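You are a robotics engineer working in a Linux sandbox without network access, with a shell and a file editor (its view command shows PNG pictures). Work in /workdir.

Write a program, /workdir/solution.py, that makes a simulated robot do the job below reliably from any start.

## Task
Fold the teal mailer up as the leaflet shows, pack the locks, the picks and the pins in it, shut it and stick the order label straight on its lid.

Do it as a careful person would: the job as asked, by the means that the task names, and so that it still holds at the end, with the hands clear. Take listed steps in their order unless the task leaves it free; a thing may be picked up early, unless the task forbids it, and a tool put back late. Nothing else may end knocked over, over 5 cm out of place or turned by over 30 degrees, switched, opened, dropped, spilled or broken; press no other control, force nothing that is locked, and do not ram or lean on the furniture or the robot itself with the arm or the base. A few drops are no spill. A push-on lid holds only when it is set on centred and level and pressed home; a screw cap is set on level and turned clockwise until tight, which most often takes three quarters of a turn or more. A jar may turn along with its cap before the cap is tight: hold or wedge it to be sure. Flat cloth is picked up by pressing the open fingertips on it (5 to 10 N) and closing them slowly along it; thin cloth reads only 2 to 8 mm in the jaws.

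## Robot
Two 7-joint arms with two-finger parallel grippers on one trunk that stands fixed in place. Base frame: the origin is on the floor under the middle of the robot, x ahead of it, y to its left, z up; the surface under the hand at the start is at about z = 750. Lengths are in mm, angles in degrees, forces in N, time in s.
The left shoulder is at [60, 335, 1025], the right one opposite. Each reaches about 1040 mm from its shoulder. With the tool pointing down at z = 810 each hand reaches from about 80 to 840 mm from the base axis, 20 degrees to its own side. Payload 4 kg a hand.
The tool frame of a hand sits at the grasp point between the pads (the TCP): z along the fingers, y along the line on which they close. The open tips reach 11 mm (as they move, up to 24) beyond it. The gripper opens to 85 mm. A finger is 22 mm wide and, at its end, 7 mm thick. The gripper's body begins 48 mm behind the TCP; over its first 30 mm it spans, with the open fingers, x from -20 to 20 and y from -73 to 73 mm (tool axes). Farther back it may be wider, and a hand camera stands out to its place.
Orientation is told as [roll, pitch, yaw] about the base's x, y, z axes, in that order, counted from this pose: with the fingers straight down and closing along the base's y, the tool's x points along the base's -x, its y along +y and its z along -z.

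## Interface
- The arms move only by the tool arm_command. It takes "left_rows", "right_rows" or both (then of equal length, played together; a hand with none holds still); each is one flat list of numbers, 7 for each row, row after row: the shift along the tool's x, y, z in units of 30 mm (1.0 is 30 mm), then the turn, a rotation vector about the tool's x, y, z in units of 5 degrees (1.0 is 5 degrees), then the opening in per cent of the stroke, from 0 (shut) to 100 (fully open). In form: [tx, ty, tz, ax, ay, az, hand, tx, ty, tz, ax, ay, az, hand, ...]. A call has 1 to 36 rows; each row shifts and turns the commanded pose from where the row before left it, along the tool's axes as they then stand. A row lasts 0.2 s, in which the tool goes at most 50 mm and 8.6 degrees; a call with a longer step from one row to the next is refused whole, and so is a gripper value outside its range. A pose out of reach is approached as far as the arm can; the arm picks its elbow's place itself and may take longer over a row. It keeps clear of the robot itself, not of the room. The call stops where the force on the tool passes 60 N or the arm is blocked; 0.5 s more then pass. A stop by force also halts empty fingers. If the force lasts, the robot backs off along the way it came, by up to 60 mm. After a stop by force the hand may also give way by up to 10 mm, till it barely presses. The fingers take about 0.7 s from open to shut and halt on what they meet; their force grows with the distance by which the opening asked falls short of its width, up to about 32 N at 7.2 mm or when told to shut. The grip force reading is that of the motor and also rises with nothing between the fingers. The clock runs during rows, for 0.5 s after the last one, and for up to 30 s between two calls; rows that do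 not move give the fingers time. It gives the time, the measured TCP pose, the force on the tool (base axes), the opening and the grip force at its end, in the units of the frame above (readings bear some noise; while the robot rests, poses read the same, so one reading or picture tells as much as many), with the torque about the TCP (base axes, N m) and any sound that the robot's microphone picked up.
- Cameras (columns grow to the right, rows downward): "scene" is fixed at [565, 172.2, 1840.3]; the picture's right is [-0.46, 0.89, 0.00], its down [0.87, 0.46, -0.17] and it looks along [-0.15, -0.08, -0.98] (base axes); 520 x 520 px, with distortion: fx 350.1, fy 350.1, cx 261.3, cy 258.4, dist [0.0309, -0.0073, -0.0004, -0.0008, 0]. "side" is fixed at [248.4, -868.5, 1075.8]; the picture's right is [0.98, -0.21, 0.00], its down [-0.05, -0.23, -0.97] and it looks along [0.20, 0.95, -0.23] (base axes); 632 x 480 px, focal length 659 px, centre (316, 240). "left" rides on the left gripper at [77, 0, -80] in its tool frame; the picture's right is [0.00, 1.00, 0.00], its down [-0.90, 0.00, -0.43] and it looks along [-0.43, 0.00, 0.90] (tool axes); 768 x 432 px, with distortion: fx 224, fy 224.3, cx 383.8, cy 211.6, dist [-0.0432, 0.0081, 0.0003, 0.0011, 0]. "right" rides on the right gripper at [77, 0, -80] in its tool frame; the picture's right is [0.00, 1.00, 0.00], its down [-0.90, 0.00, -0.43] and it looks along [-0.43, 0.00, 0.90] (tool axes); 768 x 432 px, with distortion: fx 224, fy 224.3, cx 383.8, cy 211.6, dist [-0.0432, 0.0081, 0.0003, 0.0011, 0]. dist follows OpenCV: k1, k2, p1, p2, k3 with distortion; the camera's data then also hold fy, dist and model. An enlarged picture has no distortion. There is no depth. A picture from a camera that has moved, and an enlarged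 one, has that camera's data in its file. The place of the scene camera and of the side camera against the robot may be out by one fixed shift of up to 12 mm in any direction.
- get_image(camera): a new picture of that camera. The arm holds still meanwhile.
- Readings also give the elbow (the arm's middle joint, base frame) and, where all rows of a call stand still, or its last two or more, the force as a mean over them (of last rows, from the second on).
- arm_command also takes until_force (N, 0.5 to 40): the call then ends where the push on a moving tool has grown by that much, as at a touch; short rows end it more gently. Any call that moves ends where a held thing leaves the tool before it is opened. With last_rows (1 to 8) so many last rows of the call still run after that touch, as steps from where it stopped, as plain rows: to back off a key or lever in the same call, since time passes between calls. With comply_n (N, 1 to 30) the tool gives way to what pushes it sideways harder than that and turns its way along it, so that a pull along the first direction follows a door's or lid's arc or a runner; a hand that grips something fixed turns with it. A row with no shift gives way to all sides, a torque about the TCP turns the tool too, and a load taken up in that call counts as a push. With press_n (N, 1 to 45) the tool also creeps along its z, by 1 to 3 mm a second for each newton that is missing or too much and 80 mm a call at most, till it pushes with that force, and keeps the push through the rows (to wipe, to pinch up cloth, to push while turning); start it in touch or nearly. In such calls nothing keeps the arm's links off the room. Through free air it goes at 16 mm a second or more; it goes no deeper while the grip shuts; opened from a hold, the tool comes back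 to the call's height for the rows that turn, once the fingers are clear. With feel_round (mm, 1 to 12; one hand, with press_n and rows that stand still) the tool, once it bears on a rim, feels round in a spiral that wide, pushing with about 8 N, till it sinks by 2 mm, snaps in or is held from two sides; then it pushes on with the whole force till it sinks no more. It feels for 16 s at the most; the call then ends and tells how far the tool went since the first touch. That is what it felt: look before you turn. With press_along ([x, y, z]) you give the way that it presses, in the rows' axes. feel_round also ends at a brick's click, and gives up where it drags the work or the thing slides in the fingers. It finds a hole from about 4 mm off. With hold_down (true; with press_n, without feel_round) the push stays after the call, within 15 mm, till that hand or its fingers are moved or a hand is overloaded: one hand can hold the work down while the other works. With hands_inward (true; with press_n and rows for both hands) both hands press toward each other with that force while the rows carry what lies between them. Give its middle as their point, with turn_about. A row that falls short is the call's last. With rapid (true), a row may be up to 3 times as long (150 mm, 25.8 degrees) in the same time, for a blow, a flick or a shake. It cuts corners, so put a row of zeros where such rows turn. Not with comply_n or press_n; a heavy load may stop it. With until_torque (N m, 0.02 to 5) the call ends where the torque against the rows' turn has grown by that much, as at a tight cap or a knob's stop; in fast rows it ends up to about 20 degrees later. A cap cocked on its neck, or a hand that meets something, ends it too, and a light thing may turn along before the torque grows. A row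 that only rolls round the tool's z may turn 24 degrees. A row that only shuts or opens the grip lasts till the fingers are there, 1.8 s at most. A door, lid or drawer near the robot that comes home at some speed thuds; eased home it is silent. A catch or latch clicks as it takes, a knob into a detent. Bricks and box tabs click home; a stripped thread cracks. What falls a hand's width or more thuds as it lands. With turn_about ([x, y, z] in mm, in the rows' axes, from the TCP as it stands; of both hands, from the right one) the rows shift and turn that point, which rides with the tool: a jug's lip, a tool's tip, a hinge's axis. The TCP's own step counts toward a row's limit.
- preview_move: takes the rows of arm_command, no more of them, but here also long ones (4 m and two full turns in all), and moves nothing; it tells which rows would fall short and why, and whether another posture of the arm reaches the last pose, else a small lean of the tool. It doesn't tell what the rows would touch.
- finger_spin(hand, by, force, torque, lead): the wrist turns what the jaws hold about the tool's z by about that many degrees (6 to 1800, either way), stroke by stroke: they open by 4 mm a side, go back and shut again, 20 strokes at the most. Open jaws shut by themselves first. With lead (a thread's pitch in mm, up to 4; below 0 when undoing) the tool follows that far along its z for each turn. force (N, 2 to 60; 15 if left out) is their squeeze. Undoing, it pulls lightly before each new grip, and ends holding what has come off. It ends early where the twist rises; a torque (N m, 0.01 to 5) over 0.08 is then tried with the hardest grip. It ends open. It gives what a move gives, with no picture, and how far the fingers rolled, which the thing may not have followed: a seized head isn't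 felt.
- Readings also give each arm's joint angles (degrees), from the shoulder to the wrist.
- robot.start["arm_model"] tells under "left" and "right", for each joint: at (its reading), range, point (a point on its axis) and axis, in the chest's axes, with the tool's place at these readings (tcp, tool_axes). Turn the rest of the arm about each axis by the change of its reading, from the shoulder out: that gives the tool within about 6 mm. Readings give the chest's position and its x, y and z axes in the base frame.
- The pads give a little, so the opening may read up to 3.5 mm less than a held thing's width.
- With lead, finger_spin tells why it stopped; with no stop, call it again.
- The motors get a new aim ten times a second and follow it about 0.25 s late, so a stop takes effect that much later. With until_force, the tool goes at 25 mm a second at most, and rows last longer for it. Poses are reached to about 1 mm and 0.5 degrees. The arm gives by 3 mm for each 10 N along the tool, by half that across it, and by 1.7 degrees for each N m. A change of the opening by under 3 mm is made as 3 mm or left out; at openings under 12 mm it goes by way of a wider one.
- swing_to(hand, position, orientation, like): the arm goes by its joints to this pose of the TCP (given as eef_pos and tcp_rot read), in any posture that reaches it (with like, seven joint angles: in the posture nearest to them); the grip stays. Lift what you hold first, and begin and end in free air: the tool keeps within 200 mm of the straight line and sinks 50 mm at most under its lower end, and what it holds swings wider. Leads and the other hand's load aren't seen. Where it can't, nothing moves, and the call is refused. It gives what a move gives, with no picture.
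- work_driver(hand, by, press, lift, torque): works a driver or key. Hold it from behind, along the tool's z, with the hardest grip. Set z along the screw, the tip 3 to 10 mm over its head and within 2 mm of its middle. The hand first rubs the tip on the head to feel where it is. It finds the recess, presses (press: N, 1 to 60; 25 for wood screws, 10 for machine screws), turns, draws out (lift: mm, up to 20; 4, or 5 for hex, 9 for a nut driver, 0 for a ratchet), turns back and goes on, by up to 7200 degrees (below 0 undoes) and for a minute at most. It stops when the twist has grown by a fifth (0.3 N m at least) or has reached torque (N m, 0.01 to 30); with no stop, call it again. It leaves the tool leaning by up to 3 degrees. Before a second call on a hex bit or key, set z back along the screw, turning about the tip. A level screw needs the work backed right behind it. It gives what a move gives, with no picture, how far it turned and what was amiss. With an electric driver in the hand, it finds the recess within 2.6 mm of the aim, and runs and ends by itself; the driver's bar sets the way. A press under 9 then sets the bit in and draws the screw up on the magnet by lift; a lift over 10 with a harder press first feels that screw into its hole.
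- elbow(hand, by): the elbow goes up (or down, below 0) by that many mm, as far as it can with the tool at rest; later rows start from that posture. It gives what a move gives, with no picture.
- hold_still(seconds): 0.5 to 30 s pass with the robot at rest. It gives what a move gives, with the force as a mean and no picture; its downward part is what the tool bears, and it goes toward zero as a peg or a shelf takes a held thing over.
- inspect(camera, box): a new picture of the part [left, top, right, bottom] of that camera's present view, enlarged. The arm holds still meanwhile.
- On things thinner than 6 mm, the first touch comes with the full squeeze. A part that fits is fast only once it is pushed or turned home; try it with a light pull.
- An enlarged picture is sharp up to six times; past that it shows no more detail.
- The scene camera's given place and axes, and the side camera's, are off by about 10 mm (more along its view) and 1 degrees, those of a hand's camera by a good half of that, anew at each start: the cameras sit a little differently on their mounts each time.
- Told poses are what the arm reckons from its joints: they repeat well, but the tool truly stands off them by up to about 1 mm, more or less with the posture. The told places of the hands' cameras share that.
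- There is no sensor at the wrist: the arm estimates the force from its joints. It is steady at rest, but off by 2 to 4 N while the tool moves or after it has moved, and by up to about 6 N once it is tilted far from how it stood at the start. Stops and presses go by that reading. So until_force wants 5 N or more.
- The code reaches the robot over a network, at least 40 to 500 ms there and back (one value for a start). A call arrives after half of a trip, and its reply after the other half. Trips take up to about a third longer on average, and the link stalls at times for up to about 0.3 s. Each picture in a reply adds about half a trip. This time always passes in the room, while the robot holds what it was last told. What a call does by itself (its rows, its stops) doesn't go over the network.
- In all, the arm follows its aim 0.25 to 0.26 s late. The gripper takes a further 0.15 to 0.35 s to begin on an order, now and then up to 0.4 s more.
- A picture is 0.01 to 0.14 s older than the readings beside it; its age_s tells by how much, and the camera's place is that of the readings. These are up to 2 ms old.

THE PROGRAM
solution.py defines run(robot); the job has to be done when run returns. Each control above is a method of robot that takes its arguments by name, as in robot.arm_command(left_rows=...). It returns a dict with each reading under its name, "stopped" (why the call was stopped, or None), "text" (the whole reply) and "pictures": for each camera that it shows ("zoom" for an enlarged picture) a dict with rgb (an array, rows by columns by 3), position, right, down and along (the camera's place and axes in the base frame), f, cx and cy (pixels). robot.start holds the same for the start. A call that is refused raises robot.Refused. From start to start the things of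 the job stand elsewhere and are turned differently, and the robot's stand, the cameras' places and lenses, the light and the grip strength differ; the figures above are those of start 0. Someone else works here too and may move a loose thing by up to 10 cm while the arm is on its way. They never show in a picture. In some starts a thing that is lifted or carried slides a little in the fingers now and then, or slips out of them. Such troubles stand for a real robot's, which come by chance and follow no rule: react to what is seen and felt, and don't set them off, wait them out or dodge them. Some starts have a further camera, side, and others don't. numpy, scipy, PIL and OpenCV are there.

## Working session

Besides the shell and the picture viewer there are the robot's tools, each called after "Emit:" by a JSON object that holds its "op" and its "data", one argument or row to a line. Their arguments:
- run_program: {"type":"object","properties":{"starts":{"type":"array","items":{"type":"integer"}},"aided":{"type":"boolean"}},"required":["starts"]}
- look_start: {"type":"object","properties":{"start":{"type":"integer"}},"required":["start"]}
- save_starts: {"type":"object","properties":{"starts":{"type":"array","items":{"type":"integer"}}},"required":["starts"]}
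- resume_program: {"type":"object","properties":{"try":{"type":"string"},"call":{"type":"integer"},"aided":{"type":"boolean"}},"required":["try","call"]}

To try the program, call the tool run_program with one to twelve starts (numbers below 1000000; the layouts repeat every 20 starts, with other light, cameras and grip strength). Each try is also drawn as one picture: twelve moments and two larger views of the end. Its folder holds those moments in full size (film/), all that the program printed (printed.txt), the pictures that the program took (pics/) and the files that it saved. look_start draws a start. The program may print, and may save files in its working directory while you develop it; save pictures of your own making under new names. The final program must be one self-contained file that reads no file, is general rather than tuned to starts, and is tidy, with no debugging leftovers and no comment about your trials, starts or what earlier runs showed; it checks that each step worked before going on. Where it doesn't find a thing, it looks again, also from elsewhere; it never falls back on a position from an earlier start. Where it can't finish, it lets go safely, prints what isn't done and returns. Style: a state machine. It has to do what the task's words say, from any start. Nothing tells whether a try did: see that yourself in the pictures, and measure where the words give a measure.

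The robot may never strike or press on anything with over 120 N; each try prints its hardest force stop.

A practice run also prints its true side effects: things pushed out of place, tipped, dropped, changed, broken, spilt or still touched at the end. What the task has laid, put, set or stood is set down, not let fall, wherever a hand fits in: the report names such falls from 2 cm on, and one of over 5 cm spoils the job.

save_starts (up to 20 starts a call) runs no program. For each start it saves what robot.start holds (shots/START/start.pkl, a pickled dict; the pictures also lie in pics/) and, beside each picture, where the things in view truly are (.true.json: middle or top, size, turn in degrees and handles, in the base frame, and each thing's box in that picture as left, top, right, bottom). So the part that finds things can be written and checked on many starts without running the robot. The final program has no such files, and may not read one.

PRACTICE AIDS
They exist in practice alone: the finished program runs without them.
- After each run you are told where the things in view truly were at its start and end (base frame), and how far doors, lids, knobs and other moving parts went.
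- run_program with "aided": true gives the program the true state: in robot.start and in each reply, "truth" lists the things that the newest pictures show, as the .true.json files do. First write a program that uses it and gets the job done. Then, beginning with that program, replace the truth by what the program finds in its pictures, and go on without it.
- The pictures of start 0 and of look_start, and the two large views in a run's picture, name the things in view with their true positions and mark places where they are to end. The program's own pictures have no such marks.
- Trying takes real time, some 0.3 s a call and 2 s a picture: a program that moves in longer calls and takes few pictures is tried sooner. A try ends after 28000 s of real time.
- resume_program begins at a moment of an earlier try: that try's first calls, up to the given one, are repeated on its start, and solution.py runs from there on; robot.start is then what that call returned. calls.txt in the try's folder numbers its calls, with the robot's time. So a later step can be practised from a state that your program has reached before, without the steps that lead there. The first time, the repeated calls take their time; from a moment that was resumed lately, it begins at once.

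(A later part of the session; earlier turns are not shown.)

Emit:
{"op": "run_program", "data": {
  "starts": [7,10,115,206,2,17,9,0,8,111,18,1],
  "aided": true
}}

```text
start 7: the program ran to its end; ended at 797 s after 341 calls; force stops 0; side effects: none; picture: runs/083_start7/film.png
truly, at the start (base frame, mm): teal mailer middle [357.0, -20.0, 751.0], turned -117.0 degrees; locks middle [324.0, 264.0, 767.0], turned 158.0 degrees; teal mailer inside top [360.0, -22.0, 753.0], turned -117.0 degrees; picks middle [385.0, 391.0, 767.0], turned 160.0 degrees; pins middle [354.0, 327.0, 767.0], turned 151.0 degrees; order label middle [353.0, -414.0, 825.0], turned -90.0 degrees; label cassette middle [570.0, 270.0, 774.0], turned -90.0 degrees; teal mailer right lid wing middle [452.0, -178.0, 751.0], turned to 0.0 degrees (shut 90.0, open 0.0); teal mailer lid middle [496.0, -91.0, 751.0], turned to -0.0 degrees (shut 90.0, open 0.0); teal mailer back wall middle [427.0, -56.0, 751.0], turned to -0.0 degrees (shut 90.0, open 0.0); teal mailer right back ear middle [377.0, -151.0, 751.0], turned to 0.0 degrees (shut 90.0, open 0.0); goods board middle [354.0, 327.0, 754.0], turned 155.0 degrees; teal mailer tuck flap middle [562.0, -125.0, 751.0], turned to -0.0 degrees (shut 90.0, open 0.0); teal mailer right outer wall middle [304.0, -123.0, 751.0], turned to -0.0 degrees (shut 90.0, open 0.0); parcel middle [542.0, 470.0, 785.0], turned -90.0 degrees; teal mailer left inner wall middle [437.0, 138.0, 751.0], turned to -0.0 degrees (shut 90.0, open 0.0)
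truly, at the end (base frame, mm): teal mailer middle [402.0, -43.0, 751.0], turned -92.0 degrees; locks middle [402.0, 7.0, 761.0], turned -1.0 degrees; teal mailer inside top [406.0, -44.0, 753.0], turned -92.0 degrees; picks middle [395.0, -82.0, 761.0], turned -1.0 degrees; pins middle [403.0, -37.0, 761.0], turned -1.0 degrees; order label middle [404.0, -64.0, 806.0], turned -92.0 degrees; teal mailer right wall top middle [400.0, -129.0, 806.0], turned to 92.3 degrees (shut 90.0, open 0.0); teal mailer left wall top middle [405.0, 42.0, 806.0], turned to 93.6 degrees (shut 90.0, open 0.0); teal mailer left front ear middle [376.0, 43.0, 778.0], turned to 89.4 degrees (shut 90.0, open 0.0); teal mailer right front ear middle [370.0, -128.0, 778.0], turned to 89.4 degrees (shut 90.0, open 0.0); teal mailer right outer wall middle [399.0, -132.0, 779.0], turned to 89.5 degrees (shut 90.0, open 0.0); teal mailer left outer wall middle [405.0, 45.0, 779.0], turned to 89.5 degrees (shut 90.0, open 0.0); teal mailer right inner wall middle [400.0, -125.0, 780.0], turned to 86.9 degrees (shut 90.0, open 0.0); teal mailer left lid wing middle [406.0, 33.0, 784.0], turned to 90.8 degrees (shut 90.0, open 0.0); teal mailer left inner wall middle [405.0, 38.0, 779.0], turned to 85.6 degrees (shut 90.0, open 0.0); teal mailer right lid wing middle [401.0, -116.0, 785.0], turned to 103.3 degrees (shut 90.0, open 0.0)
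truly, parts that move: teal mailer right lid wing turns from 90 (shut) to 0 (open) degrees: 0 at the start, 0 to 172 on the way, 103.3 at the end; teal mailer lid turns from 90 (shut) to 0 (open) degrees: -0 at the start, -75.5 to 93.7 on the way, 91.5 at the end; teal mailer back wall turns from 90 (shut) to 0 (open) degrees: -0 at the start, -0 to 136.7 on the way, 91.2 at the end; teal mailer right back ear turns from 90 (shut) to 0 (open) degrees: 0 at the start, -1.4 to 155.3 on the way, 89.4 at the end; teal mailer tuck flap turns from 90 (shut) to 0 (open) degrees: -0 at the start, -0 to 136.7 on the way, 88 at the end; teal mailer right outer wall turns from 90 (shut) to 0 (open) degrees: -0 at the start, -0 to 90.5 on the way, 89.5 at the end; teal mailer left inner wall turns from 90 (shut) to 0 (open) degrees: -0 at the start, -0 to 109.3 on the way, 85.6 at the end; teal mailer left wall top turns from 90 (shut) to 0 (open) degrees: -0 at the start, -0 to 98.5 on the way, 93.6 at the end
The mailer is folded, packed, shut and labelled.

start 10: the program ran to its end; ended at 817 s after 349 calls; force stops 0; side effects: none; picture: runs/083_start10/film.png
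truly, at the start (base frame, mm): teal mailer middle [399.0, 42.0, 751.0], turned -103.0 degrees; locks middle [440.0, 478.0, 767.0], turned 11.0 degrees; teal mailer inside top [402.0, 41.0, 753.0], turned -103.0 degrees; picks middle [459.0, 339.0, 767.0], turned 13.0 degrees; pins middle [449.0, 408.0, 767.0], turned 4.0 degrees; order label middle [446.0, -309.0, 825.0], turned -89.0 degrees; teal mailer right outer wall middle [373.0, -72.0, 751.0], turned to -0.0 degrees (shut 90.0, open 0.0); goods board middle [449.0, 408.0, 754.0], turned 8.0 degrees; teal mailer right wall top middle [367.0, -102.0, 751.0], turned to -0.0 degrees (shut 90.0, open 0.0); teal mailer right front ear middle [299.0, -46.0, 751.0], turned to -0.0 degrees (shut 90.0, open 0.0); teal mailer right back ear middle [451.0, -80.0, 751.0], turned to 0.0 degrees (shut 90.0, open 0.0); teal mailer front wall middle [322.0, 59.0, 751.0], turned to -0.0 degrees (shut 90.0, open 0.0); teal mailer right inner wall middle [360.0, -131.0, 751.0], turned to 0.0 degrees (shut 90.0, open 0.0); teal mailer back wall middle [476.0, 24.0, 751.0], turned to -0.0 degrees (shut 90.0, open 0.0); teal mailer left inner wall middle [437.0, 214.0, 751.0], turned to -0.0 degrees (shut 90.0, open 0.0); teal mailer left wall top middle [431.0, 185.0, 751.0], turned to -0.0 degrees (shut 90.0, open 0.0)
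truly, at the end (base frame, mm): teal mailer middle [419.0, 64.0, 751.0], turned -91.0 degrees; locks middle [417.0, 114.0, 761.0], turned 179.0 degrees; teal mailer inside top [423.0, 64.0, 753.0], turned -91.0 degrees; picks middle [412.0, 24.0, 761.0], turned 180.0 degrees; pins middle [419.0, 69.0, 761.0], turned 179.0 degrees; order label middle [422.0, 43.0, 806.0], turned -90.0 degrees; teal mailer right wall top middle [418.0, -22.0, 806.0], turned to 92.5 degrees (shut 90.0, open 0.0); teal mailer left wall top middle [420.0, 149.0, 806.0], turned to 94.1 degrees (shut 90.0, open 0.0); teal mailer left front ear middle [391.0, 149.0, 778.0], turned to 89.4 degrees (shut 90.0, open 0.0); teal mailer right front ear middle [389.0, -21.0, 778.0], turned to 89.4 degrees (shut 90.0, open 0.0); teal mailer right outer wall middle [418.0, -25.0, 779.0], turned to 89.5 degrees (shut 90.0, open 0.0); teal mailer left outer wall middle [420.0, 152.0, 779.0], turned to 89.5 degrees (shut 90.0, open 0.0); teal mailer right inner wall middle [418.0, -18.0, 780.0], turned to 86.7 degrees (shut 90.0, open 0.0); teal mailer left lid wing middle [421.0, 140.0, 784.0], turned to 91.0 degrees (shut 90.0, open 0.0); teal mailer left inner wall middle [420.0, 145.0, 779.0], turned to 85.1 degrees (shut 90.0, open 0.0); teal mailer right lid wing middle [419.0, -9.0, 785.0], turned to 103.3 degrees (shut 90.0, open 0.0)
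truly, parts that move: teal mailer right outer wall turns from 90 (shut) to 0 (open) degrees: -0 at the start, -0 to 90.4 on the way, 89.5 at the end; teal mailer right wall top turns from 90 (shut) to 0 (open) degrees: -0 at the start, -0 to 95 on the way, 92.5 at the end; teal mailer right front ear turns from 90 (shut) to 0 (open) degrees: -0 at the start, -52.8 to 152.4 on the way, 89.4 at the end; teal mailer right back ear turns from 90 (shut) to 0 (open) degrees: 0 at the start, -1.3 to 153.4 on the way, 89.4 at the end; teal mailer front wall turns from 90 (shut) to 0 (open) degrees: -0 at the start, -0 to 153.2 on the way, 89.3 at the end; teal mailer right inner wall turns from 90 (shut) to 0 (open) degrees: 0 at the start, -0.4 to 108.2 on the way, 86.7 at the end; teal mailer back wall turns from 90 (shut) to 0 (open) degrees: -0 at the start, -0 to 136.3 on the way, 91.2 at the end; teal mailer left inner wall turns from 90 (shut) to 0 (open) degrees: -0 at the start, -0 to 105.9 on the way, 85.1 at the end
Setback in 'crease the tuck': the mailer is not in sight
The mailer is folded, packed, shut and labelled.

start 115: the program ran to its end; ended at 895 s after 381 calls; force stops 0; side effects: none; picture: runs/083_start115/film.png
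truly, at the start (base frame, mm): teal mailer middle [507.0, 7.0, 751.0], turned -74.0 degrees; locks middle [505.0, 486.0, 767.0], turned 42.0 degrees; teal mailer inside top [511.0, 9.0, 753.0], turned -74.0 degrees; picks middle [593.0, 378.0, 767.0], turned 44.0 degrees; pins middle [549.0, 432.0, 767.0], turned 35.0 degrees; order label middle [544.0, -310.0, 825.0], turned -91.0 degrees; teal mailer right front ear middle [463.0, -117.0, 751.0], turned to -0.0 degrees (shut 90.0, open 0.0); teal mailer front wall middle [431.0, -15.0, 751.0], turned to 0.0 degrees (shut 90.0, open 0.0); teal mailer left inner wall middle [457.0, 177.0, 751.0], turned to -0.0 degrees (shut 90.0, open 0.0); teal mailer right outer wall middle [540.0, -104.0, 751.0], turned to -0.0 degrees (shut 90.0, open 0.0); teal mailer right wall top middle [549.0, -133.0, 751.0], turned to -0.0 degrees (shut 90.0, open 0.0); teal mailer left wall top middle [465.0, 148.0, 751.0], turned to -0.0 degrees (shut 90.0, open 0.0); teal mailer right inner wall middle [557.0, -162.0, 751.0], turned to -0.0 degrees (shut 90.0, open 0.0); goods board middle [549.0, 432.0, 754.0], turned 39.0 degrees; teal mailer left outer wall middle [474.0, 119.0, 751.0], turned to -0.0 degrees (shut 90.0, open 0.0); teal mailer right back ear middle [612.0, -74.0, 751.0], turned to 0.0 degrees (shut 90.0, open 0.0)
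truly, at the end (base frame, mm): teal mailer middle [488.0, 65.0, 751.0], turned -93.0 degrees; locks middle [491.0, 114.0, 761.0], turned 177.0 degrees; teal mailer inside top [492.0, 65.0, 753.0], turned -93.0 degrees; picks middle [483.0, 25.0, 761.0], turned 178.0 degrees; pins middle [492.0, 70.0, 761.0], turned 177.0 degrees; order label middle [488.0, 44.0, 806.0], turned -91.0 degrees; teal mailer right wall top middle [484.0, -20.0, 806.0], turned to 91.9 degrees (shut 90.0, open 0.0); teal mailer left wall top middle [492.0, 150.0, 806.0], turned to 94.1 degrees (shut 90.0, open 0.0); teal mailer left front ear middle [462.0, 151.0, 778.0], turned to 89.4 degrees (shut 90.0, open 0.0); teal mailer right outer wall middle [484.0, -23.0, 779.0], turned to 89.5 degrees (shut 90.0, open 0.0); teal mailer right front ear middle [454.0, -19.0, 778.0], turned to 89.4 degrees (shut 90.0, open 0.0); teal mailer left outer wall middle [492.0, 154.0, 779.0], turned to 89.5 degrees (shut 90.0, open 0.0); teal mailer right inner wall middle [484.0, -16.0, 780.0], turned to 87.3 degrees (shut 90.0, open 0.0); teal mailer left lid wing middle [492.0, 142.0, 784.0], turned to 90.0 degrees (shut 90.0, open 0.0); teal mailer right lid wing middle [485.0, -7.0, 785.0], turned to 103.2 degrees (shut 90.0, open 0.0); teal mailer left inner wall middle [492.0, 146.0, 779.0], turned to 85.1 degrees (shut 90.0, open 0.0)
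truly, parts that move: teal mailer right front ear turns from 90 (shut) to 0 (open) degrees: -0 at the start, -60.1 to 152.1 on the way, 89.4 at the end; teal mailer front wall turns from 90 (shut) to 0 (open) degrees: 0 at the start, 0 to 155.3 on the way, 89.3 at the end; teal mailer left inner wall turns from 90 (shut) to 0 (open) degrees: -0 at the start, -0 to 100.2 on the way, 85.1 at the end; teal mailer right outer wall turns from 90 (shut) to 0 (open) degrees: -0 at the start, -0 to 94 on the way, 89.5 at the end; teal mailer right wall top turns from 90 (shut) to 0 (open) degrees: -0 at the start, -0 to 94.9 on the way, 91.9 at the end; teal mailer left wall top turns from 90 (shut) to 0 (open) degrees: -0 at the start, -3 to 98.4 on the way, 94.1 at the end; teal mailer right inner wall turns from 90 (shut) to 0 (open) degrees: -0 at the start, -0 to 119.3 on the way, 87.3 at the end; teal mailer left outer wall turns from 90 (shut) to 0 (open) degrees: -0 at the start, -0 to 90.6 on the way, 89.5 at the end
Setback in 'roll the right side': the right wall did not lock
The mailer is folded, packed, shut and labelled.

start 206: the program ran to its end; ended at 914 s after 379 calls; force stops 0; side effects: none; picture: runs/083_start206/film.png
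truly, at the start (base frame, mm): teal mailer middle [439.0, -98.0, 751.0], turned -61.0 degrees; locks middle [449.0, 362.0, 767.0], turned 18.0 degrees; teal mailer inside top [442.0, -96.0, 753.0], turned -61.0 degrees; picks middle [484.0, 226.0, 767.0], turned 20.0 degrees; pins middle [467.0, 294.0, 767.0], turned 11.0 degrees; order label middle [414.0, -401.0, 825.0], turned -90.0 degrees; teal mailer right outer wall middle [495.0, -199.0, 751.0], turned to -0.0 degrees (shut 90.0, open 0.0); teal mailer right wall top middle [510.0, -226.0, 751.0], turned to -0.0 degrees (shut 90.0, open 0.0); teal mailer right inner wall middle [525.0, -253.0, 751.0], turned to -0.0 degrees (shut 90.0, open 0.0); teal mailer right front ear middle [423.0, -230.0, 751.0], turned to -0.0 degrees (shut 90.0, open 0.0); teal mailer right back ear middle [559.0, -154.0, 751.0], turned to 0.0 degrees (shut 90.0, open 0.0); label feeder middle [464.0, -401.0, 787.0], turned -90.0 degrees; goods board middle [467.0, 294.0, 754.0], turned 15.0 degrees; teal mailer front wall middle [370.0, -137.0, 751.0], turned to 0.0 degrees (shut 90.0, open 0.0); teal mailer back wall middle [508.0, -60.0, 751.0], turned to -0.0 degrees (shut 90.0, open 0.0); teal mailer right lid wing middle [623.0, -106.0, 751.0], turned to 0.0 degrees (shut 90.0, open 0.0)
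truly, at the end (base frame, mm): teal mailer middle [414.0, -26.0, 751.0], turned -94.0 degrees; locks middle [418.0, 25.0, 761.0], turned 176.0 degrees; teal mailer inside top [418.0, -26.0, 753.0], turned -94.0 degrees; picks middle [410.0, -68.0, 761.0], turned 177.0 degrees; pins middle [415.0, -19.0, 761.0], turned 176.0 degrees; order label middle [415.0, -45.0, 806.0], turned -92.0 degrees; teal mailer right wall top middle [408.0, -111.0, 806.0], turned to 91.8 degrees (shut 90.0, open 0.0); teal mailer left wall top middle [419.0, 59.0, 806.0], turned to 94.1 degrees (shut 90.0, open 0.0); teal mailer left front ear middle [390.0, 61.0, 778.0], turned to 89.4 degrees (shut 90.0, open 0.0); teal mailer right outer wall middle [408.0, -115.0, 779.0], turned to 89.5 degrees (shut 90.0, open 0.0); teal mailer right front ear middle [379.0, -109.0, 778.0], turned to 89.4 degrees (shut 90.0, open 0.0); teal mailer left outer wall middle [419.0, 62.0, 779.0], turned to 89.5 degrees (shut 90.0, open 0.0); teal mailer right inner wall middle [409.0, -107.0, 780.0], turned to 87.5 degrees (shut 90.0, open 0.0); teal mailer right lid wing middle [410.0, -99.0, 785.0], turned to 103.3 degrees (shut 90.0, open 0.0); teal mailer left lid wing middle [419.0, 50.0, 784.0], turned to 91.1 degrees (shut 90.0, open 0.0); teal mailer left inner wall middle [419.0, 55.0, 779.0], turned to 85.1 degrees (shut 90.0, open 0.0)
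truly, parts that move: teal mailer right outer wall turns from 90 (shut) to 0 (open) degrees: -0 at the start, -0.1 to 90 on the way, 89.5 at the end; teal mailer right wall top turns from 90 (shut) to 0 (open) degrees: -0 at the start, -0.7 to 94.9 on the way, 91.8 at the end; teal mailer right inner wall turns from 90 (shut) to 0 (open) degrees: -0 at the start, -0 to 112.2 on the way, 87.5 at the end; teal mailer right front ear turns from 90 (shut) to 0 (open) degrees: -0 at the start, -58.2 to 151.2 on the way, 89.4 at the end; teal mailer right back ear turns from 90 (shut) to 0 (open) degrees: 0 at the start, -1.2 to 170.6 on the way, 89.4 at the end; teal mailer front wall turns from 90 (shut) to 0 (open) degrees: 0 at the start, 0 to 154.7 on the way, 89.3 at the end; teal mailer back wall turns from 90 (shut) to 0 (open) degrees: -0 at the start, -0 to 138.3 on the way, 91.2 at the end; teal mailer right lid wing turns from 90 (shut) to 0 (open) degrees: 0 at the start, 0 to 172 on the way, 103.3 at the end
Setback in 'roll the right side': the right wall did not lock
The mailer is folded, packed, shut and labelled.

start 2: the program ran to its end; ended at 943 s after 346 calls; force stops 0; side effects: none; picture: runs/083_start2/film.png
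truly, at the start (base frame, mm): teal mailer middle [320.0, -35.0, 751.0], turned -117.0 degrees; locks middle [351.0, 356.0, 767.0], turned -7.0 degrees; teal mailer inside top [324.0, -37.0, 753.0], turned -117.0 degrees; picks middle [325.0, 219.0, 767.0], turned -5.0 degrees; pins middle [338.0, 287.0, 767.0], turned -14.0 degrees; order label middle [341.0, -412.0, 825.0], turned -90.0 degrees; label cassette middle [570.0, 270.0, 774.0], turned -90.0 degrees; pencil middle [590.0, 197.0, 753.0], turned -90.0 degrees; pencil middle [590.0, 173.0, 753.0], turned -90.0 degrees; goods board middle [338.0, 287.0, 754.0], turned -10.0 degrees; pencil middle [590.0, 149.0, 753.0], turned -90.0 degrees; teal mailer left inner wall middle [399.0, 123.0, 751.0], turned to -0.0 degrees (shut 90.0, open 0.0); pencil middle [590.0, 125.0, 753.0], turned -90.0 degrees; teal mailer left wall top middle [386.0, 96.0, 751.0], turned to -0.0 degrees (shut 90.0, open 0.0); parcel middle [542.0, 470.0, 785.0], turned -90.0 degrees; teal mailer right lid wing middle [418.0, -192.0, 751.0], turned to 0.0 degrees (shut 90.0, open 0.0)
truly, at the end (base frame, mm): teal mailer middle [389.0, -39.0, 751.0], turned -94.0 degrees; locks middle [391.0, 13.0, 761.0], turned 175.0 degrees; teal mailer inside top [393.0, -39.0, 753.0], turned -94.0 degrees; picks middle [383.0, -80.0, 761.0], turned 178.0 degrees; pins middle [389.0, -33.0, 761.0], turned 176.0 degrees; order label middle [390.0, -59.0, 806.0], turned -93.0 degrees; teal mailer right wall top middle [384.0, -124.0, 806.0], turned to 92.2 degrees (shut 90.0, open 0.0); teal mailer left wall top middle [395.0, 46.0, 806.0], turned to 94.1 degrees (shut 90.0, open 0.0); teal mailer left front ear middle [365.0, 48.0, 778.0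], turned to 89.4 degrees (shut 90.0, open 0.0); teal mailer right outer wall middle [384.0, -128.0, 779.0], turned to 89.5 degrees (shut 90.0, open 0.0); teal mailer right front ear middle [355.0, -122.0, 778.0], turned to 89.4 degrees (shut 90.0, open 0.0); teal mailer left outer wall middle [395.0, 49.0, 779.0], turned to 89.5 degrees (shut 90.0, open 0.0); teal mailer right inner wall middle [384.0, -120.0, 780.0], turned to 87.0 degrees (shut 90.0, open 0.0); teal mailer right lid wing middle [386.0, -112.0, 785.0], turned to 103.3 degrees (shut 90.0, open 0.0); teal mailer left lid wing middle [395.0, 36.0, 784.0], turned to 93.6 degrees (shut 90.0, open 0.0); teal mailer left inner wall middle [394.0, 42.0, 779.0], turned to 85.1 degrees (shut 90.0, open 0.0)
truly, parts that move: teal mailer left inner wall turns from 90 (shut) to 0 (open) degrees: -0 at the start, -0 to 102.2 on the way, 85.1 at the end; teal mailer left wall top turns from 90 (shut) to 0 (open) degrees: -0 at the start, -3.3 to 94.7 on the way, 94.1 at the end; teal mailer right lid wing turns from 90 (shut) to 0 (open) degrees: 0 at the start, 0 to 172 on the way, 103.3 at the end; teal mailer lid turns from 90 (shut) to 0 (open) degrees: -0 at the start, -76.4 to 95.8 on the way, 91.5 at the end; teal mailer right back ear turns from 90 (shut) to 0 (open) degrees: 0 at the start, -1.2 to 156.5 on the way, 89.4 at the end; teal mailer back wall turns from 90 (shut) to 0 (open) degrees: -0 at the start, -0 to 137.9 on the way, 91.2 at the end; teal mailer tuck flap turns from 90 (shut) to 0 (open) degrees: -0 at the start, -0 to 134.4 on the way, 88 at the end; teal mailer left outer wall turns from 90 (shut) to 0 (open) degrees: -0 at the start, -0 to 90.4 on the way, 89.5 at the end
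The mailer is folded, packed, shut and labelled.

start 17: the program ran to its end; ended at 1022 s after 371 calls; force stops 0; side effects: none; picture: runs/083_start17/film.png
truly, at the start (base frame, mm): teal mailer middle [344.0, -61.0, 751.0], turned -79.0 degrees; locks middle [348.0, 236.0, 767.0], turned 176.0 degrees; teal mailer inside top [347.0, -61.0, 753.0], turned -79.0 degrees; picks middle [365.0, 375.0, 767.0], turned 178.0 degrees; pins middle [357.0, 305.0, 767.0], turned 169.0 degrees; order label middle [341.0, -410.0, 825.0], turned -89.0 degrees; label cassette middle [570.0, 270.0, 774.0], turned -90.0 degrees; goods board middle [357.0, 305.0, 754.0], turned 173.0 degrees; parcel middle [542.0, 470.0, 785.0], turned -90.0 degrees; pencil middle [590.0, 197.0, 753.0], turned -90.0 degrees; postal scale tare key middle [645.0, 402.0, 776.0], slid to -0.0 (shut 0.0, open 3.0); pencil middle [590.0, 173.0, 753.0], turned -90.0 degrees; teal mailer back wall middle [421.0, -46.0, 751.0], turned to -0.0 degrees (shut 90.0, open 0.0); teal mailer right back ear middle [440.0, -152.0, 751.0], turned to 0.0 degrees (shut 90.0, open 0.0); teal mailer lid middle [497.0, -32.0, 751.0], turned to -0.0 degrees (shut 90.0, open 0.0); teal mailer right lid wing middle [516.0, -127.0, 751.0], turned to 0.0 degrees (shut 90.0, open 0.0)
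truly, at the end (base frame, mm): teal mailer middle [382.0, -35.0, 751.0], turned -89.0 degrees; locks middle [384.0, 15.0, 761.0], turned 2.0 degrees; teal mailer inside top [386.0, -35.0, 753.0], turned -89.0 degrees; picks middle [384.0, -74.0, 761.0], turned 0.0 degrees; pins middle [385.0, -29.0, 761.0], turned 1.0 degrees; order label middle [384.0, -55.0, 806.0], turned -88.0 degrees; teal mailer right wall top middle [383.0, -120.0, 806.0], turned to 92.3 degrees (shut 90.0, open 0.0); teal mailer left wall top middle [380.0, 50.0, 806.0], turned to 94.1 degrees (shut 90.0, open 0.0); teal mailer right front ear middle [354.0, -121.0, 778.0], turned to 89.4 degrees (shut 90.0, open 0.0); teal mailer left front ear middle [351.0, 50.0, 778.0], turned to 89.4 degrees (shut 90.0, open 0.0); teal mailer right outer wall middle [383.0, -123.0, 779.0], turned to 89.5 degrees (shut 90.0, open 0.0); teal mailer left outer wall middle [380.0, 54.0, 779.0], turned to 89.5 degrees (shut 90.0, open 0.0); teal mailer right inner wall middle [383.0, -116.0, 780.0], turned to 87.0 degrees (shut 90.0, open 0.0); teal mailer left inner wall middle [380.0, 46.0, 779.0], turned to 85.1 degrees (shut 90.0, open 0.0); teal mailer left lid wing middle [381.0, 40.0, 784.0], turned to 96.3 degrees (shut 90.0, open 0.0); teal mailer right lid wing middle [384.0, -107.0, 785.0], turned to 103.3 degrees (shut 90.0, open 0.0)
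truly, parts that move: postal scale tare key slides from 0 (shut) to 3 (open) mm: -0 at the start, -0 to -0 on the way, -0 at the end; teal mailer back wall turns from 90 (shut) to 0 (open) degrees: -0 at the start, -0 to 134 on the way, 91.2 at the end; teal mailer right back ear turns from 90 (shut) to 0 (open) degrees: 0 at the start, 0 to 154.7 on the way, 89.4 at the end; teal mailer lid turns from 90 (shut) to 0 (open) degrees: -0 at the start, -72.4 to 93.8 on the way, 91.5 at the end; teal mailer right lid wing turns from 90 (shut) to 0 (open) degrees: 0 at the start, -1.1 to 172 on the way, 103.3 at the end; teal mailer right outer wall turns from 90 (shut) to 0 (open) degrees: -0 at the start, -0 to 93.9 on the way, 89.5 at the end; teal mailer right wall top turns from 90 (shut) to 0 (open) degrees: -0 at the start, -0 to 95 on the way, 92.3 at the end; teal mailer right inner wall turns from 90 (shut) to 0 (open) degrees: -0 at the start, -2.6 to 111.8 on the way, 87 at the end
Setback in 'roll the right side': the right wall did not lock
The mailer is folded, packed, shut and labelled.

start 9: the program ran to its end; ended at 802 s after 341 calls; force stops 0; side effects: none; picture: runs/083_start9/film.png
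truly, at the start (base frame, mm): teal mailer middle [397.0, 93.0, 751.0], turned -92.0 degrees; locks middle [367.0, 504.0, 767.0], turned 7.0 degrees; teal mailer inside top [401.0, 93.0, 753.0], turned -92.0 degrees; picks middle [376.0, 364.0, 767.0], turned 9.0 degrees; pins middle [372.0, 434.0, 767.0], turned 0.0 degrees; order label middle [371.0, -253.0, 825.0], turned -90.0 degrees; teal mailer right outer wall middle [394.0, -22.0, 751.0], turned to -0.0 degrees (shut 90.0, open 0.0); teal mailer right wall top middle [393.0, -53.0, 751.0], turned to -0.0 degrees (shut 90.0, open 0.0); teal mailer right front ear middle [317.0, -11.0, 751.0], turned to -0.0 degrees (shut 90.0, open 0.0); teal mailer right inner wall middle [392.0, -83.0, 751.0], turned to -0.0 degrees (shut 90.0, open 0.0); teal mailer right back ear middle [472.0, -16.0, 751.0], turned to 0.0 degrees (shut 90.0, open 0.0); goods board middle [372.0, 434.0, 754.0], turned 4.0 degrees; teal mailer front wall middle [319.0, 96.0, 751.0], turned to 0.0 degrees (shut 90.0, open 0.0); teal mailer back wall middle [476.0, 91.0, 751.0], turned to -0.0 degrees (shut 90.0, open 0.0); teal mailer right lid wing middle [551.0, -8.0, 751.0], turned to 0.0 degrees (shut 90.0, open 0.0); label cassette middle [620.0, 420.0, 774.0], turned -90.0 degrees
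truly, at the end (base frame, mm): teal mailer middle [412.0, 119.0, 751.0], turned -93.0 degrees; locks middle [411.0, 167.0, 761.0], turned 177.0 degrees; teal mailer inside top [416.0, 119.0, 753.0], turned -93.0 degrees; picks middle [405.0, 78.0, 761.0], turned 177.0 degrees; pins middle [408.0, 124.0, 761.0], turned 177.0 degrees; order label middle [412.0, 100.0, 806.0], turned -91.0 degrees; teal mailer right wall top middle [407.0, 34.0, 806.0], turned to 92.0 degrees (shut 90.0, open 0.0); teal mailer left wall top middle [416.0, 204.0, 806.0], turned to 94.4 degrees (shut 90.0, open 0.0); teal mailer right front ear middle [378.0, 36.0, 778.0], turned to 89.4 degrees (shut 90.0, open 0.0); teal mailer right outer wall middle [407.0, 31.0, 779.0], turned to 89.5 degrees (shut 90.0, open 0.0); teal mailer left front ear middle [387.0, 206.0, 778.0], turned to 89.4 degrees (shut 90.0, open 0.0); teal mailer right inner wall middle [408.0, 38.0, 780.0], turned to 87.2 degrees (shut 90.0, open 0.0); teal mailer left outer wall middle [416.0, 208.0, 779.0], turned to 89.5 degrees (shut 90.0, open 0.0); teal mailer right lid wing middle [409.0, 47.0, 785.0], turned to 103.3 degrees (shut 90.0, open 0.0); teal mailer left lid wing middle [416.0, 196.0, 784.0], turned to 90.8 degrees (shut 90.0, open 0.0); teal mailer left inner wall middle [416.0, 200.0, 779.0], turned to 84.9 degrees (shut 90.0, open 0.0)
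truly, parts that move: teal mailer right outer wall turns from 90 (shut) to 0 (open) degrees: -0 at the start, -0 to 90.4 on the way, 89.5 at the end; teal mailer right wall top turns from 90 (shut) to 0 (open) degrees: -0 at the start, -1.3 to 94.8 on the way, 92 at the end; teal mailer right front ear turns from 90 (shut) to 0 (open) degrees: -0 at the start, -54.3 to 151.7 on the way, 89.4 at the end; teal mailer right inner wall turns from 90 (shut) to 0 (open) degrees: -0 at the start, -0 to 108.3 on the way, 87.2 at the end; teal mailer right back ear turns from 90 (shut) to 0 (open) degrees: 0 at the start, -1.2 to 153.8 on the way, 89.4 at the end; teal mailer front wall turns from 90 (shut) to 0 (open) degrees: 0 at the start, 0 to 153.6 on the way, 89.3 at the end; teal mailer back wall turns from 90 (shut) to 0 (open) degrees: -0 at the start, -0 to 137.8 on the way, 91.2 at the end; teal mailer right lid wing turns from 90 (shut) to 0 (open) degrees: 0 at the start, -1.2 to 172 on the way, 103.3 at the end
The mailer is folded, packed, shut and labelled.

start 0: the program ran to its end; ended at 847 s after 322 calls; force stops 0; side effects: none; picture: runs/083_start0/film.png
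truly, at the start (base frame, mm): teal mailer middle [387.0, 94.0, 751.0], turned -90.0 degrees; locks middle [470.0, 456.0, 767.0], turned -99.0 degrees; teal mailer inside top [391.0, 94.0, 753.0], turned -90.0 degrees; picks middle [333.0, 484.0, 767.0], turned -97.0 degrees; pins middle [401.0, 470.0, 767.0], turned -106.0 degrees; order label middle [396.0, -253.0, 825.0], turned -89.0 degrees; goods board middle [401.0, 470.0, 754.0], turned -102.0 degrees; teal mailer right outer wall middle [387.0, -22.0, 751.0], turned to -0.0 degrees (shut 90.0, open 0.0); parcel middle [592.0, 620.0, 785.0], turned -90.0 degrees; teal mailer right front ear middle [310.0, -13.0, 751.0], turned to -0.0 degrees (shut 90.0, open 0.0); teal mailer right wall top middle [387.0, -53.0, 751.0], turned to -0.0 degrees (shut 90.0, open 0.0); teal mailer front wall middle [308.0, 94.0, 751.0], turned to 0.0 degrees (shut 90.0, open 0.0); teal mailer right back ear middle [465.0, -13.0, 751.0], turned to 0.0 degrees (shut 90.0, open 0.0); teal mailer back wall middle [466.0, 94.0, 751.0], turned to -0.0 degrees (shut 90.0, open 0.0); teal mailer right inner wall middle [387.0, -83.0, 751.0], turned to -0.0 degrees (shut 90.0, open 0.0); label cassette middle [620.0, 420.0, 774.0], turned -90.0 degrees
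truly, at the end (base frame, mm): teal mailer middle [417.0, 120.0, 751.0], turned -91.0 degrees; locks middle [417.0, 169.0, 761.0], turned 178.0 degrees; teal mailer inside top [421.0, 120.0, 753.0], turned -91.0 degrees; picks middle [410.0, 79.0, 761.0], turned 178.0 degrees; pins middle [419.0, 124.0, 761.0], turned 179.0 degrees; order label middle [418.0, 99.0, 806.0], turned -90.0 degrees; teal mailer right wall top middle [415.0, 35.0, 806.0], turned to 92.2 degrees (shut 90.0, open 0.0); teal mailer left wall top middle [418.0, 205.0, 806.0], turned to 94.3 degrees (shut 90.0, open 0.0); teal mailer left front ear middle [389.0, 206.0, 778.0], turned to 89.4 degrees (shut 90.0, open 0.0); teal mailer right front ear middle [386.0, 36.0, 778.0], turned to 89.4 degrees (shut 90.0, open 0.0); teal mailer right outer wall middle [415.0, 32.0, 779.0], turned to 89.5 degrees (shut 90.0, open 0.0); teal mailer left outer wall middle [418.0, 209.0, 779.0], turned to 89.5 degrees (shut 90.0, open 0.0); teal mailer left lid wing middle [419.0, 197.0, 784.0], turned to 91.6 degrees (shut 90.0, open 0.0); teal mailer right inner wall middle [415.0, 39.0, 780.0], turned to 87.1 degrees (shut 90.0, open 0.0); teal mailer left inner wall middle [418.0, 202.0, 779.0], turned to 84.9 degrees (shut 90.0, open 0.0); teal mailer right lid wing middle [416.0, 48.0, 785.0], turned to 103.3 degrees (shut 90.0, open 0.0)
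truly, parts that move: teal mailer right outer wall turns from 90 (shut) to 0 (open) degrees: -0 at the start, -0 to 89.9 on the way, 89.5 at the end; teal mailer right front ear turns from 90 (shut) to 0 (open) degrees: -0 at the start, -55.2 to 151.5 on the way, 89.4 at the end; teal mailer right wall top turns from 90 (shut) to 0 (open) degrees: -0 at the start, -0 to 94.9 on the way, 92.2 at the end; teal mailer front wall turns from 90 (shut) to 0 (open) degrees: 0 at the start, 0 to 153.9 on the way, 89.3 at the end; teal mailer right back ear turns from 90 (shut) to 0 (open) degrees: 0 at the start, -0.7 to 152.8 on the way, 89.4 at the end; teal mailer back wall turns from 90 (shut) to 0 (open) degrees: -0 at the start, -0 to 134.8 on the way, 91.2 at the end; teal mailer right inner wall turns from 90 (shut) to 0 (open) degrees: -0 at the start, -0.3 to 108 on the way, 87.1 at the end; teal mailer left wall top turns from 90 (shut) to 0 (open) degrees: -0 at the start, -3.3 to 94.4 on the way, 94.3 at the end
The mailer is folded, packed, shut and labelled.

start 8: the program ran to its end; ended at 874 s after 368 calls; force stops 0; side effects: none; picture: runs/083_start8/film.png
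truly, at the start (base frame, mm): teal mailer middle [350.0, 48.0, 751.0], turned -76.0 degrees; locks middle [464.0, 429.0, 767.0], turned -106.0 degrees; teal mailer inside top [354.0, 49.0, 753.0], turned -76.0 degrees; picks middle [331.0, 474.0, 767.0], turned -104.0 degrees; pins middle [397.0, 452.0, 767.0], turned -113.0 degrees; order label middle [383.0, -260.0, 825.0], turned -90.0 degrees; teal mailer back wall middle [427.0, 68.0, 751.0], turned to -0.0 degrees (shut 90.0, open 0.0); teal mailer right outer wall middle [379.0, -64.0, 751.0], turned to -0.0 degrees (shut 90.0, open 0.0); teal mailer right back ear middle [452.0, -37.0, 751.0], turned to 0.0 degrees (shut 90.0, open 0.0); teal mailer front wall middle [274.0, 28.0, 751.0], turned to -0.0 degrees (shut 90.0, open 0.0); teal mailer right wall top middle [386.0, -94.0, 751.0], turned to -0.0 degrees (shut 90.0, open 0.0); teal mailer right front ear middle [301.0, -75.0, 751.0], turned to -0.0 degrees (shut 90.0, open 0.0); teal mailer right inner wall middle [394.0, -123.0, 751.0], turned to -0.0 degrees (shut 90.0, open 0.0); teal mailer lid middle [502.0, 87.0, 751.0], turned to -0.0 degrees (shut 90.0, open 0.0); teal mailer right lid wing middle [526.0, -7.0, 751.0], turned to 0.0 degrees (shut 90.0, open 0.0); teal mailer left outer wall middle [321.0, 160.0, 751.0], turned to -0.0 degrees (shut 90.0, open 0.0)
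truly, at the end (base frame, mm): teal mailer middle [416.0, 114.0, 751.0], turned -93.0 degrees; locks middle [420.0, 164.0, 761.0], turned 177.0 degrees; teal mailer inside top [420.0, 114.0, 753.0], turned -93.0 degrees; pins middle [416.0, 120.0, 761.0], turned 177.0 degrees; order label middle [415.0, 94.0, 806.0], turned -92.0 degrees; teal mailer right wall top middle [412.0, 29.0, 806.0], turned to 90.6 degrees (shut 90.0, open 0.0); teal mailer left wall top middle [420.0, 199.0, 806.0], turned to 94.2 degrees (shut 90.0, open 0.0); teal mailer left front ear middle [391.0, 200.0, 778.0], turned to 89.4 degrees (shut 90.0, open 0.0); teal mailer right front ear middle [383.0, 30.0, 778.0], turned to 89.4 degrees (shut 90.0, open 0.0); teal mailer right outer wall middle [412.0, 26.0, 779.0], turned to 89.5 degrees (shut 90.0, open 0.0); teal mailer left outer wall middle [420.0, 202.0, 779.0], turned to 89.5 degrees (shut 90.0, open 0.0); teal mailer right inner wall middle [412.0, 33.0, 780.0], turned to 88.6 degrees (shut 90.0, open 0.0); teal mailer right lid wing middle [413.0, 42.0, 785.0], turned to 103.3 degrees (shut 90.0, open 0.0); teal mailer left lid wing middle [420.0, 190.0, 784.0], turned to 93.7 degrees (shut 90.0, open 0.0); teal mailer left inner wall middle [420.0, 195.0, 779.0], turned to 85.0 degrees (shut 90.0, open 0.0); teal mailer right back ear middle [440.0, 28.0, 777.0], turned to 89.4 degrees (shut 90.0, open 0.0)
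truly, parts that move: teal mailer back wall turns from 90 (shut) to 0 (open) degrees: -0 at the start, -0 to 135.2 on the way, 91.2 at the end; teal mailer right outer wall turns from 90 (shut) to 0 (open) degrees: -0 at the start, -0 to 90.4 on the way, 89.5 at the end; teal mailer right back ear turns from 90 (shut) to 0 (open) degrees: 0 at the start, -1.2 to 155.5 on the way, 89.4 at the end; teal mailer front wall turns from 90 (shut) to 0 (open) degrees: -0 at the start, -0 to 154.1 on the way, 89.3 at the end; teal mailer right wall top turns from 90 (shut) to 0 (open) degrees: -0 at the start, -0 to 95.9 on the way, 90.6 at the end; teal mailer right front ear turns from 90 (shut) to 0 (open) degrees: -0 at the start, -56.1 to 151.3 on the way, 89.4 at the end; teal mailer right inner wall turns from 90 (shut) to 0 (open) degrees: -0 at the start, -0 to 120.9 on the way, 88.6 at the end; teal mailer lid turns from 90 (shut) to 0 (open) degrees: -0 at the start, -74.3 to 93.7 on the way, 91.5 at the end
Setback in 'roll the right side': the right wall did not lock
The mailer is folded, packed, shut and labelled.

start 111: the program ran to its end; ended at 939 s after 396 calls; force stops 0; side effects: none; picture: runs/083_start111/film.png
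truly, at the start (base frame, mm): teal mailer middle [550.0, -30.0, 751.0], turned -69.0 degrees; locks middle [592.0, 316.0, 767.0], turned -131.0 degrees; teal mailer inside top [554.0, -29.0, 753.0], turned -69.0 degrees; picks middle [492.0, 413.0, 767.0], turned -129.0 degrees; pins middle [542.0, 365.0, 767.0], turned -138.0 degrees; order label middle [508.0, -357.0, 825.0], turned -91.0 degrees; teal mailer front wall middle [477.0, -59.0, 751.0], turned to 0.0 degrees (shut 90.0, open 0.0); teal mailer left front ear middle [439.0, 41.0, 751.0], turned to -0.0 degrees (shut 90.0, open 0.0); goods board middle [542.0, 365.0, 754.0], turned -134.0 degrees; teal mailer right front ear middle [517.0, -159.0, 751.0], turned to -0.0 degrees (shut 90.0, open 0.0); teal mailer left outer wall middle [508.0, 78.0, 751.0], turned to -0.0 degrees (shut 90.0, open 0.0); teal mailer left wall top middle [497.0, 106.0, 751.0], turned to -0.0 degrees (shut 90.0, open 0.0); teal mailer left inner wall middle [486.0, 134.0, 751.0], turned to -0.0 degrees (shut 90.0, open 0.0); teal mailer right outer wall middle [592.0, -138.0, 751.0], turned to -0.0 degrees (shut 90.0, open 0.0); teal mailer back wall middle [624.0, -2.0, 751.0], turned to -0.0 degrees (shut 90.0, open 0.0); teal mailer left back ear middle [584.0, 98.0, 751.0], turned to 0.0 degrees (shut 90.0, open 0.0)
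truly, at the end (base frame, mm): teal mailer middle [458.0, 18.0, 751.0], turned -89.0 degrees; locks middle [455.0, 68.0, 761.0], turned -179.0 degrees; teal mailer inside top [462.0, 19.0, 753.0], turned -89.0 degrees; picks middle [452.0, -23.0, 761.0], turned 2.0 degrees; pins middle [456.0, 23.0, 761.0], turned 2.0 degrees; order label middle [461.0, 0.0, 806.0], turned -88.0 degrees; teal mailer left wall top middle [457.0, 104.0, 806.0], turned to 94.1 degrees (shut 90.0, open 0.0); teal mailer right wall top middle [460.0, -67.0, 806.0], turned to 91.7 degrees (shut 90.0, open 0.0); teal mailer right front ear middle [430.0, -67.0, 778.0], turned to 89.4 degrees (shut 90.0, open 0.0); teal mailer left front ear middle [427.0, 103.0, 778.0], turned to 89.4 degrees (shut 90.0, open 0.0); teal mailer left outer wall middle [457.0, 107.0, 779.0], turned to 89.5 degrees (shut 90.0, open 0.0); teal mailer right outer wall middle [460.0, -70.0, 779.0], turned to 89.5 degrees (shut 90.0, open 0.0); teal mailer left lid wing middle [458.0, 94.0, 784.0], turned to 93.6 degrees (shut 90.0, open 0.0); teal mailer left inner wall middle [457.0, 100.0, 779.0], turned to 85.1 degrees (shut 90.0, open 0.0); teal mailer right inner wall middle [459.0, -63.0, 780.0], turned to 87.5 degrees (shut 90.0, open 0.0); teal mailer right lid wing middle [460.0, -54.0, 785.0], turned to 103.3 degrees (shut 90.0, open 0.0)
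truly, parts that move: teal mailer front wall turns from 90 (shut) to 0 (open) degrees: 0 at the start, -2.1 to 154.7 on the way, 89.3 at the end; teal mailer left front ear turns from 90 (shut) to 0 (open) degrees: -0 at the start, -57.9 to 155.9 on the way, 89.4 at the end; teal mailer right front ear turns from 90 (shut) to 0 (open) degrees: -0 at the start, -57.9 to 151.8 on the way, 89.4 at the end; teal mailer left outer wall turns from 90 (shut) to 0 (open) degrees: -0 at the start, -0 to 90.3 on the way, 89.5 at the end; teal mailer left wall top turns from 90 (shut) to 0 (open) degrees: -0 at the start, -0 to 98.5 on the way, 94.1 at the end; teal mailer left inner wall turns from 90 (shut) to 0 (open) degrees: -0 at the start, -0 to 102.1 on the way, 85.1 at the end; teal mailer right outer wall turns from 90 (shut) to 0 (open) degrees: -0 at the start, -0 to 90 on the way, 89.5 at the end; teal mailer back wall turns from 90 (shut) to 0 (open) degrees: -0 at the start, -0 to 137.9 on the way, 91.2 at the end
Setback in 'raise the left side': the mailer is not in sight
Setback in 'roll the right side': the right wall did not lock
Setback in 'crease the tuck': the mailer is not in sight
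The mailer is folded, packed, shut and labelled.

start 18: the program ran to its end; ended at 835 s after 350 calls; force stops 0; side effects: none; picture: runs/083_start18/film.png
truly, at the start (base frame, mm): teal mailer middle [354.0, -87.0, 751.0], turned -83.0 degrees; locks middle [486.0, 220.0, 767.0], turned -88.0 degrees; teal mailer inside top [358.0, -87.0, 753.0], turned -83.0 degrees; picks middle [346.0, 223.0, 767.0], turned -86.0 degrees; pins middle [416.0, 222.0, 767.0], turned -95.0 degrees; order label middle [403.0, -459.0, 825.0], turned -90.0 degrees; teal mailer right lid wing middle [522.0, -164.0, 751.0], turned to 0.0 degrees (shut 90.0, open 0.0); teal mailer right back ear middle [444.0, -184.0, 751.0], turned to 0.0 degrees (shut 90.0, open 0.0); teal mailer lid middle [509.0, -68.0, 751.0], turned to -0.0 degrees (shut 90.0, open 0.0); teal mailer back wall middle [432.0, -77.0, 751.0], turned to -0.0 degrees (shut 90.0, open 0.0); teal mailer tuck flap middle [582.0, -58.0, 751.0], turned to -0.0 degrees (shut 90.0, open 0.0); teal mailer right outer wall middle [369.0, -202.0, 751.0], turned to -0.0 degrees (shut 90.0, open 0.0); teal mailer right wall top middle [372.0, -233.0, 751.0], turned to -0.0 degrees (shut 90.0, open 0.0); label cassette middle [620.0, 220.0, 774.0], turned -90.0 degrees; teal mailer right inner wall middle [376.0, -263.0, 751.0], turned to -0.0 degrees (shut 90.0, open 0.0); goods board middle [416.0, 222.0, 754.0], turned -91.0 degrees
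truly, at the end (base frame, mm): teal mailer middle [414.0, -86.0, 751.0], turned -91.0 degrees; locks middle [413.0, -35.0, 761.0], turned -180.0 degrees; teal mailer inside top [418.0, -86.0, 753.0], turned -91.0 degrees; picks middle [407.0, -124.0, 761.0], turned 180.0 degrees; pins middle [412.0, -80.0, 761.0], turned 180.0 degrees; order label middle [416.0, -106.0, 806.0], turned -91.0 degrees; teal mailer right wall top middle [413.0, -171.0, 806.0], turned to 92.3 degrees (shut 90.0, open 0.0); teal mailer left wall top middle [415.0, -1.0, 806.0], turned to 94.0 degrees (shut 90.0, open 0.0); teal mailer right front ear middle [383.0, -171.0, 778.0], turned to 89.4 degrees (shut 90.0, open 0.0); teal mailer left front ear middle [386.0, 0.0, 778.0], turned to 89.4 degrees (shut 90.0, open 0.0); teal mailer right outer wall middle [413.0, -174.0, 779.0], turned to 89.5 degrees (shut 90.0, open 0.0); teal mailer left outer wall middle [415.0, 3.0, 779.0], turned to 89.5 degrees (shut 90.0, open 0.0); teal mailer right inner wall middle [413.0, -167.0, 780.0], turned to 86.9 degrees (shut 90.0, open 0.0); teal mailer left lid wing middle [416.0, -9.0, 784.0], turned to 91.0 degrees (shut 90.0, open 0.0); teal mailer right lid wing middle [414.0, -158.0, 785.0], turned to 103.3 degrees (shut 90.0, open 0.0); teal mailer left inner wall middle [415.0, -4.0, 779.0], turned to 85.2 degrees (shut 90.0, open 0.0)
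truly, parts that move: teal mailer right lid wing turns from 90 (shut) to 0 (open) degrees: 0 at the start, 0 to 172 on the way, 103.3 at the end; teal mailer right back ear turns from 90 (shut) to 0 (open) degrees: 0 at the start, -1.3 to 154.4 on the way, 89.4 at the end; teal mailer lid turns from 90 (shut) to 0 (open) degrees: -0 at the start, -75.4 to 95.3 on the way, 91.5 at the end; teal mailer back wall turns from 90 (shut) to 0 (open) degrees: -0 at the start, -0 to 137 on the way, 91.2 at the end; teal mailer tuck flap turns from 90 (shut) to 0 (open) degrees: -0 at the start, -0 to 137.3 on the way, 88 at the end; teal mailer right outer wall turns from 90 (shut) to 0 (open) degrees: -0 at the start, -0 to 89.8 on the way, 89.5 at the end; teal mailer right wall top turns from 90 (shut) to 0 (open) degrees: -0 at the start, -0 to 95 on the way, 92.3 at the end; teal mailer right inner wall turns from 90 (shut) to 0 (open) degrees: -0 at the start, -1.4 to 101.5 on the way, 86.9 at the end
Setback in 'crease the tuck': the mailer is not in sight
The mailer is folded, packed, shut and labelled.

start 1: the program ran to its end; ended at 824 s after 349 calls; force stops 0; side effects: none; picture: runs/083_start1/film.png
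truly, at the start (base frame, mm): teal mailer middle [371.0, -108.0, 751.0], turned -66.0 degrees; locks middle [349.0, 187.0, 767.0], turned 176.0 degrees; teal mailer inside top [375.0, -107.0, 753.0], turned -66.0 degrees; picks middle [366.0, 326.0, 767.0], turned 178.0 degrees; pins middle [358.0, 256.0, 767.0], turned 169.0 degrees; order label middle [390.0, -450.0, 825.0], turned -90.0 degrees; teal mailer right back ear middle [486.0, -175.0, 751.0], turned to 0.0 degrees (shut 90.0, open 0.0); teal mailer right lid wing middle [554.0, -133.0, 751.0], turned to 0.0 degrees (shut 90.0, open 0.0); teal mailer right wall top middle [431.0, -243.0, 751.0], turned to -0.0 degrees (shut 90.0, open 0.0); teal mailer right outer wall middle [419.0, -214.0, 751.0], turned to -0.0 degrees (shut 90.0, open 0.0); teal mailer right inner wall middle [443.0, -270.0, 751.0], turned to -0.0 degrees (shut 90.0, open 0.0); label cassette middle [620.0, 220.0, 774.0], turned -90.0 degrees; teal mailer back wall middle [444.0, -76.0, 751.0], turned to -0.0 degrees (shut 90.0, open 0.0); teal mailer lid middle [514.0, -45.0, 751.0], turned to -0.0 degrees (shut 90.0, open 0.0); teal mailer right front ear middle [344.0, -238.0, 751.0], turned to -0.0 degrees (shut 90.0, open 0.0); goods board middle [358.0, 256.0, 754.0], turned 173.0 degrees
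truly, at the end (base frame, mm): teal mailer middle [418.0, -79.0, 751.0], turned -90.0 degrees; locks middle [422.0, -28.0, 761.0], turned 0.0 degrees; teal mailer inside top [422.0, -79.0, 753.0], turned -90.0 degrees; picks middle [413.0, -119.0, 761.0], turned 0.0 degrees; pins middle [418.0, -73.0, 761.0], turned 0.0 degrees; order label middle [419.0, -99.0, 806.0], turned -90.0 degrees; teal mailer right wall top middle [418.0, -164.0, 807.0], turned to 84.3 degrees (shut 90.0, open 0.0); teal mailer left wall top middle [418.0, 7.0, 806.0], turned to 94.1 degrees (shut 90.0, open 0.0); teal mailer right front ear middle [388.0, -164.0, 778.0], turned to 89.4 degrees (shut 90.0, open 0.0); teal mailer left front ear middle [388.0, 7.0, 778.0], turned to 89.4 degrees (shut 90.0, open 0.0); teal mailer right outer wall middle [418.0, -167.0, 779.0], turned to 89.5 degrees (shut 90.0, open 0.0); teal mailer left outer wall middle [418.0, 10.0, 779.0], turned to 89.5 degrees (shut 90.0, open 0.0); teal mailer right inner wall middle [418.0, -160.0, 780.0], turned to 94.9 degrees (shut 90.0, open 0.0); teal mailer left lid wing middle [419.0, -2.0, 784.0], turned to 89.9 degrees (shut 90.0, open 0.0); teal mailer left inner wall middle [418.0, 3.0, 779.0], turned to 85.2 degrees (shut 90.0, open 0.0); teal mailer right lid wing middle [418.0, -151.0, 785.0], turned to 103.3 degrees (shut 90.0, open 0.0)
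truly, parts that move: teal mailer right back ear turns from 90 (shut) to 0 (open) degrees: 0 at the start, -1.4 to 152.1 on the way, 89.5 at the end; teal mailer right lid wing turns from 90 (shut) to 0 (open) degrees: 0 at the start, -0.9 to 172 on the way, 103.3 at the end; teal mailer right wall top turns from 90 (shut) to 0 (open) degrees: -0 at the start, -0.7 to 89 on the way, 84.3 at the end; teal mailer right outer wall turns from 90 (shut) to 0 (open) degrees: -0 at the start, -0 to 90.5 on the way, 89.5 at the end; teal mailer right inner wall turns from 90 (shut) to 0 (open) degrees: -0 at the start, -0 to 109.9 on the way, 94.9 at the end; teal mailer back wall turns from 90 (shut) to 0 (open) degrees: -0 at the start, -0 to 136.2 on the way, 91.2 at the end; teal mailer lid turns from 90 (shut) to 0 (open) degrees: -0 at the start, -75.4 to 95.2 on the way, 91.5 at the end; teal mailer right front ear turns from 90 (shut) to 0 (open) degrees: -0 at the start, -56.2 to 152.7 on the way, 89.4 at the end
Setback in 'pack the locks': the fingers find no room beside the locks
The mailer is folded, packed, shut and labelled.
```

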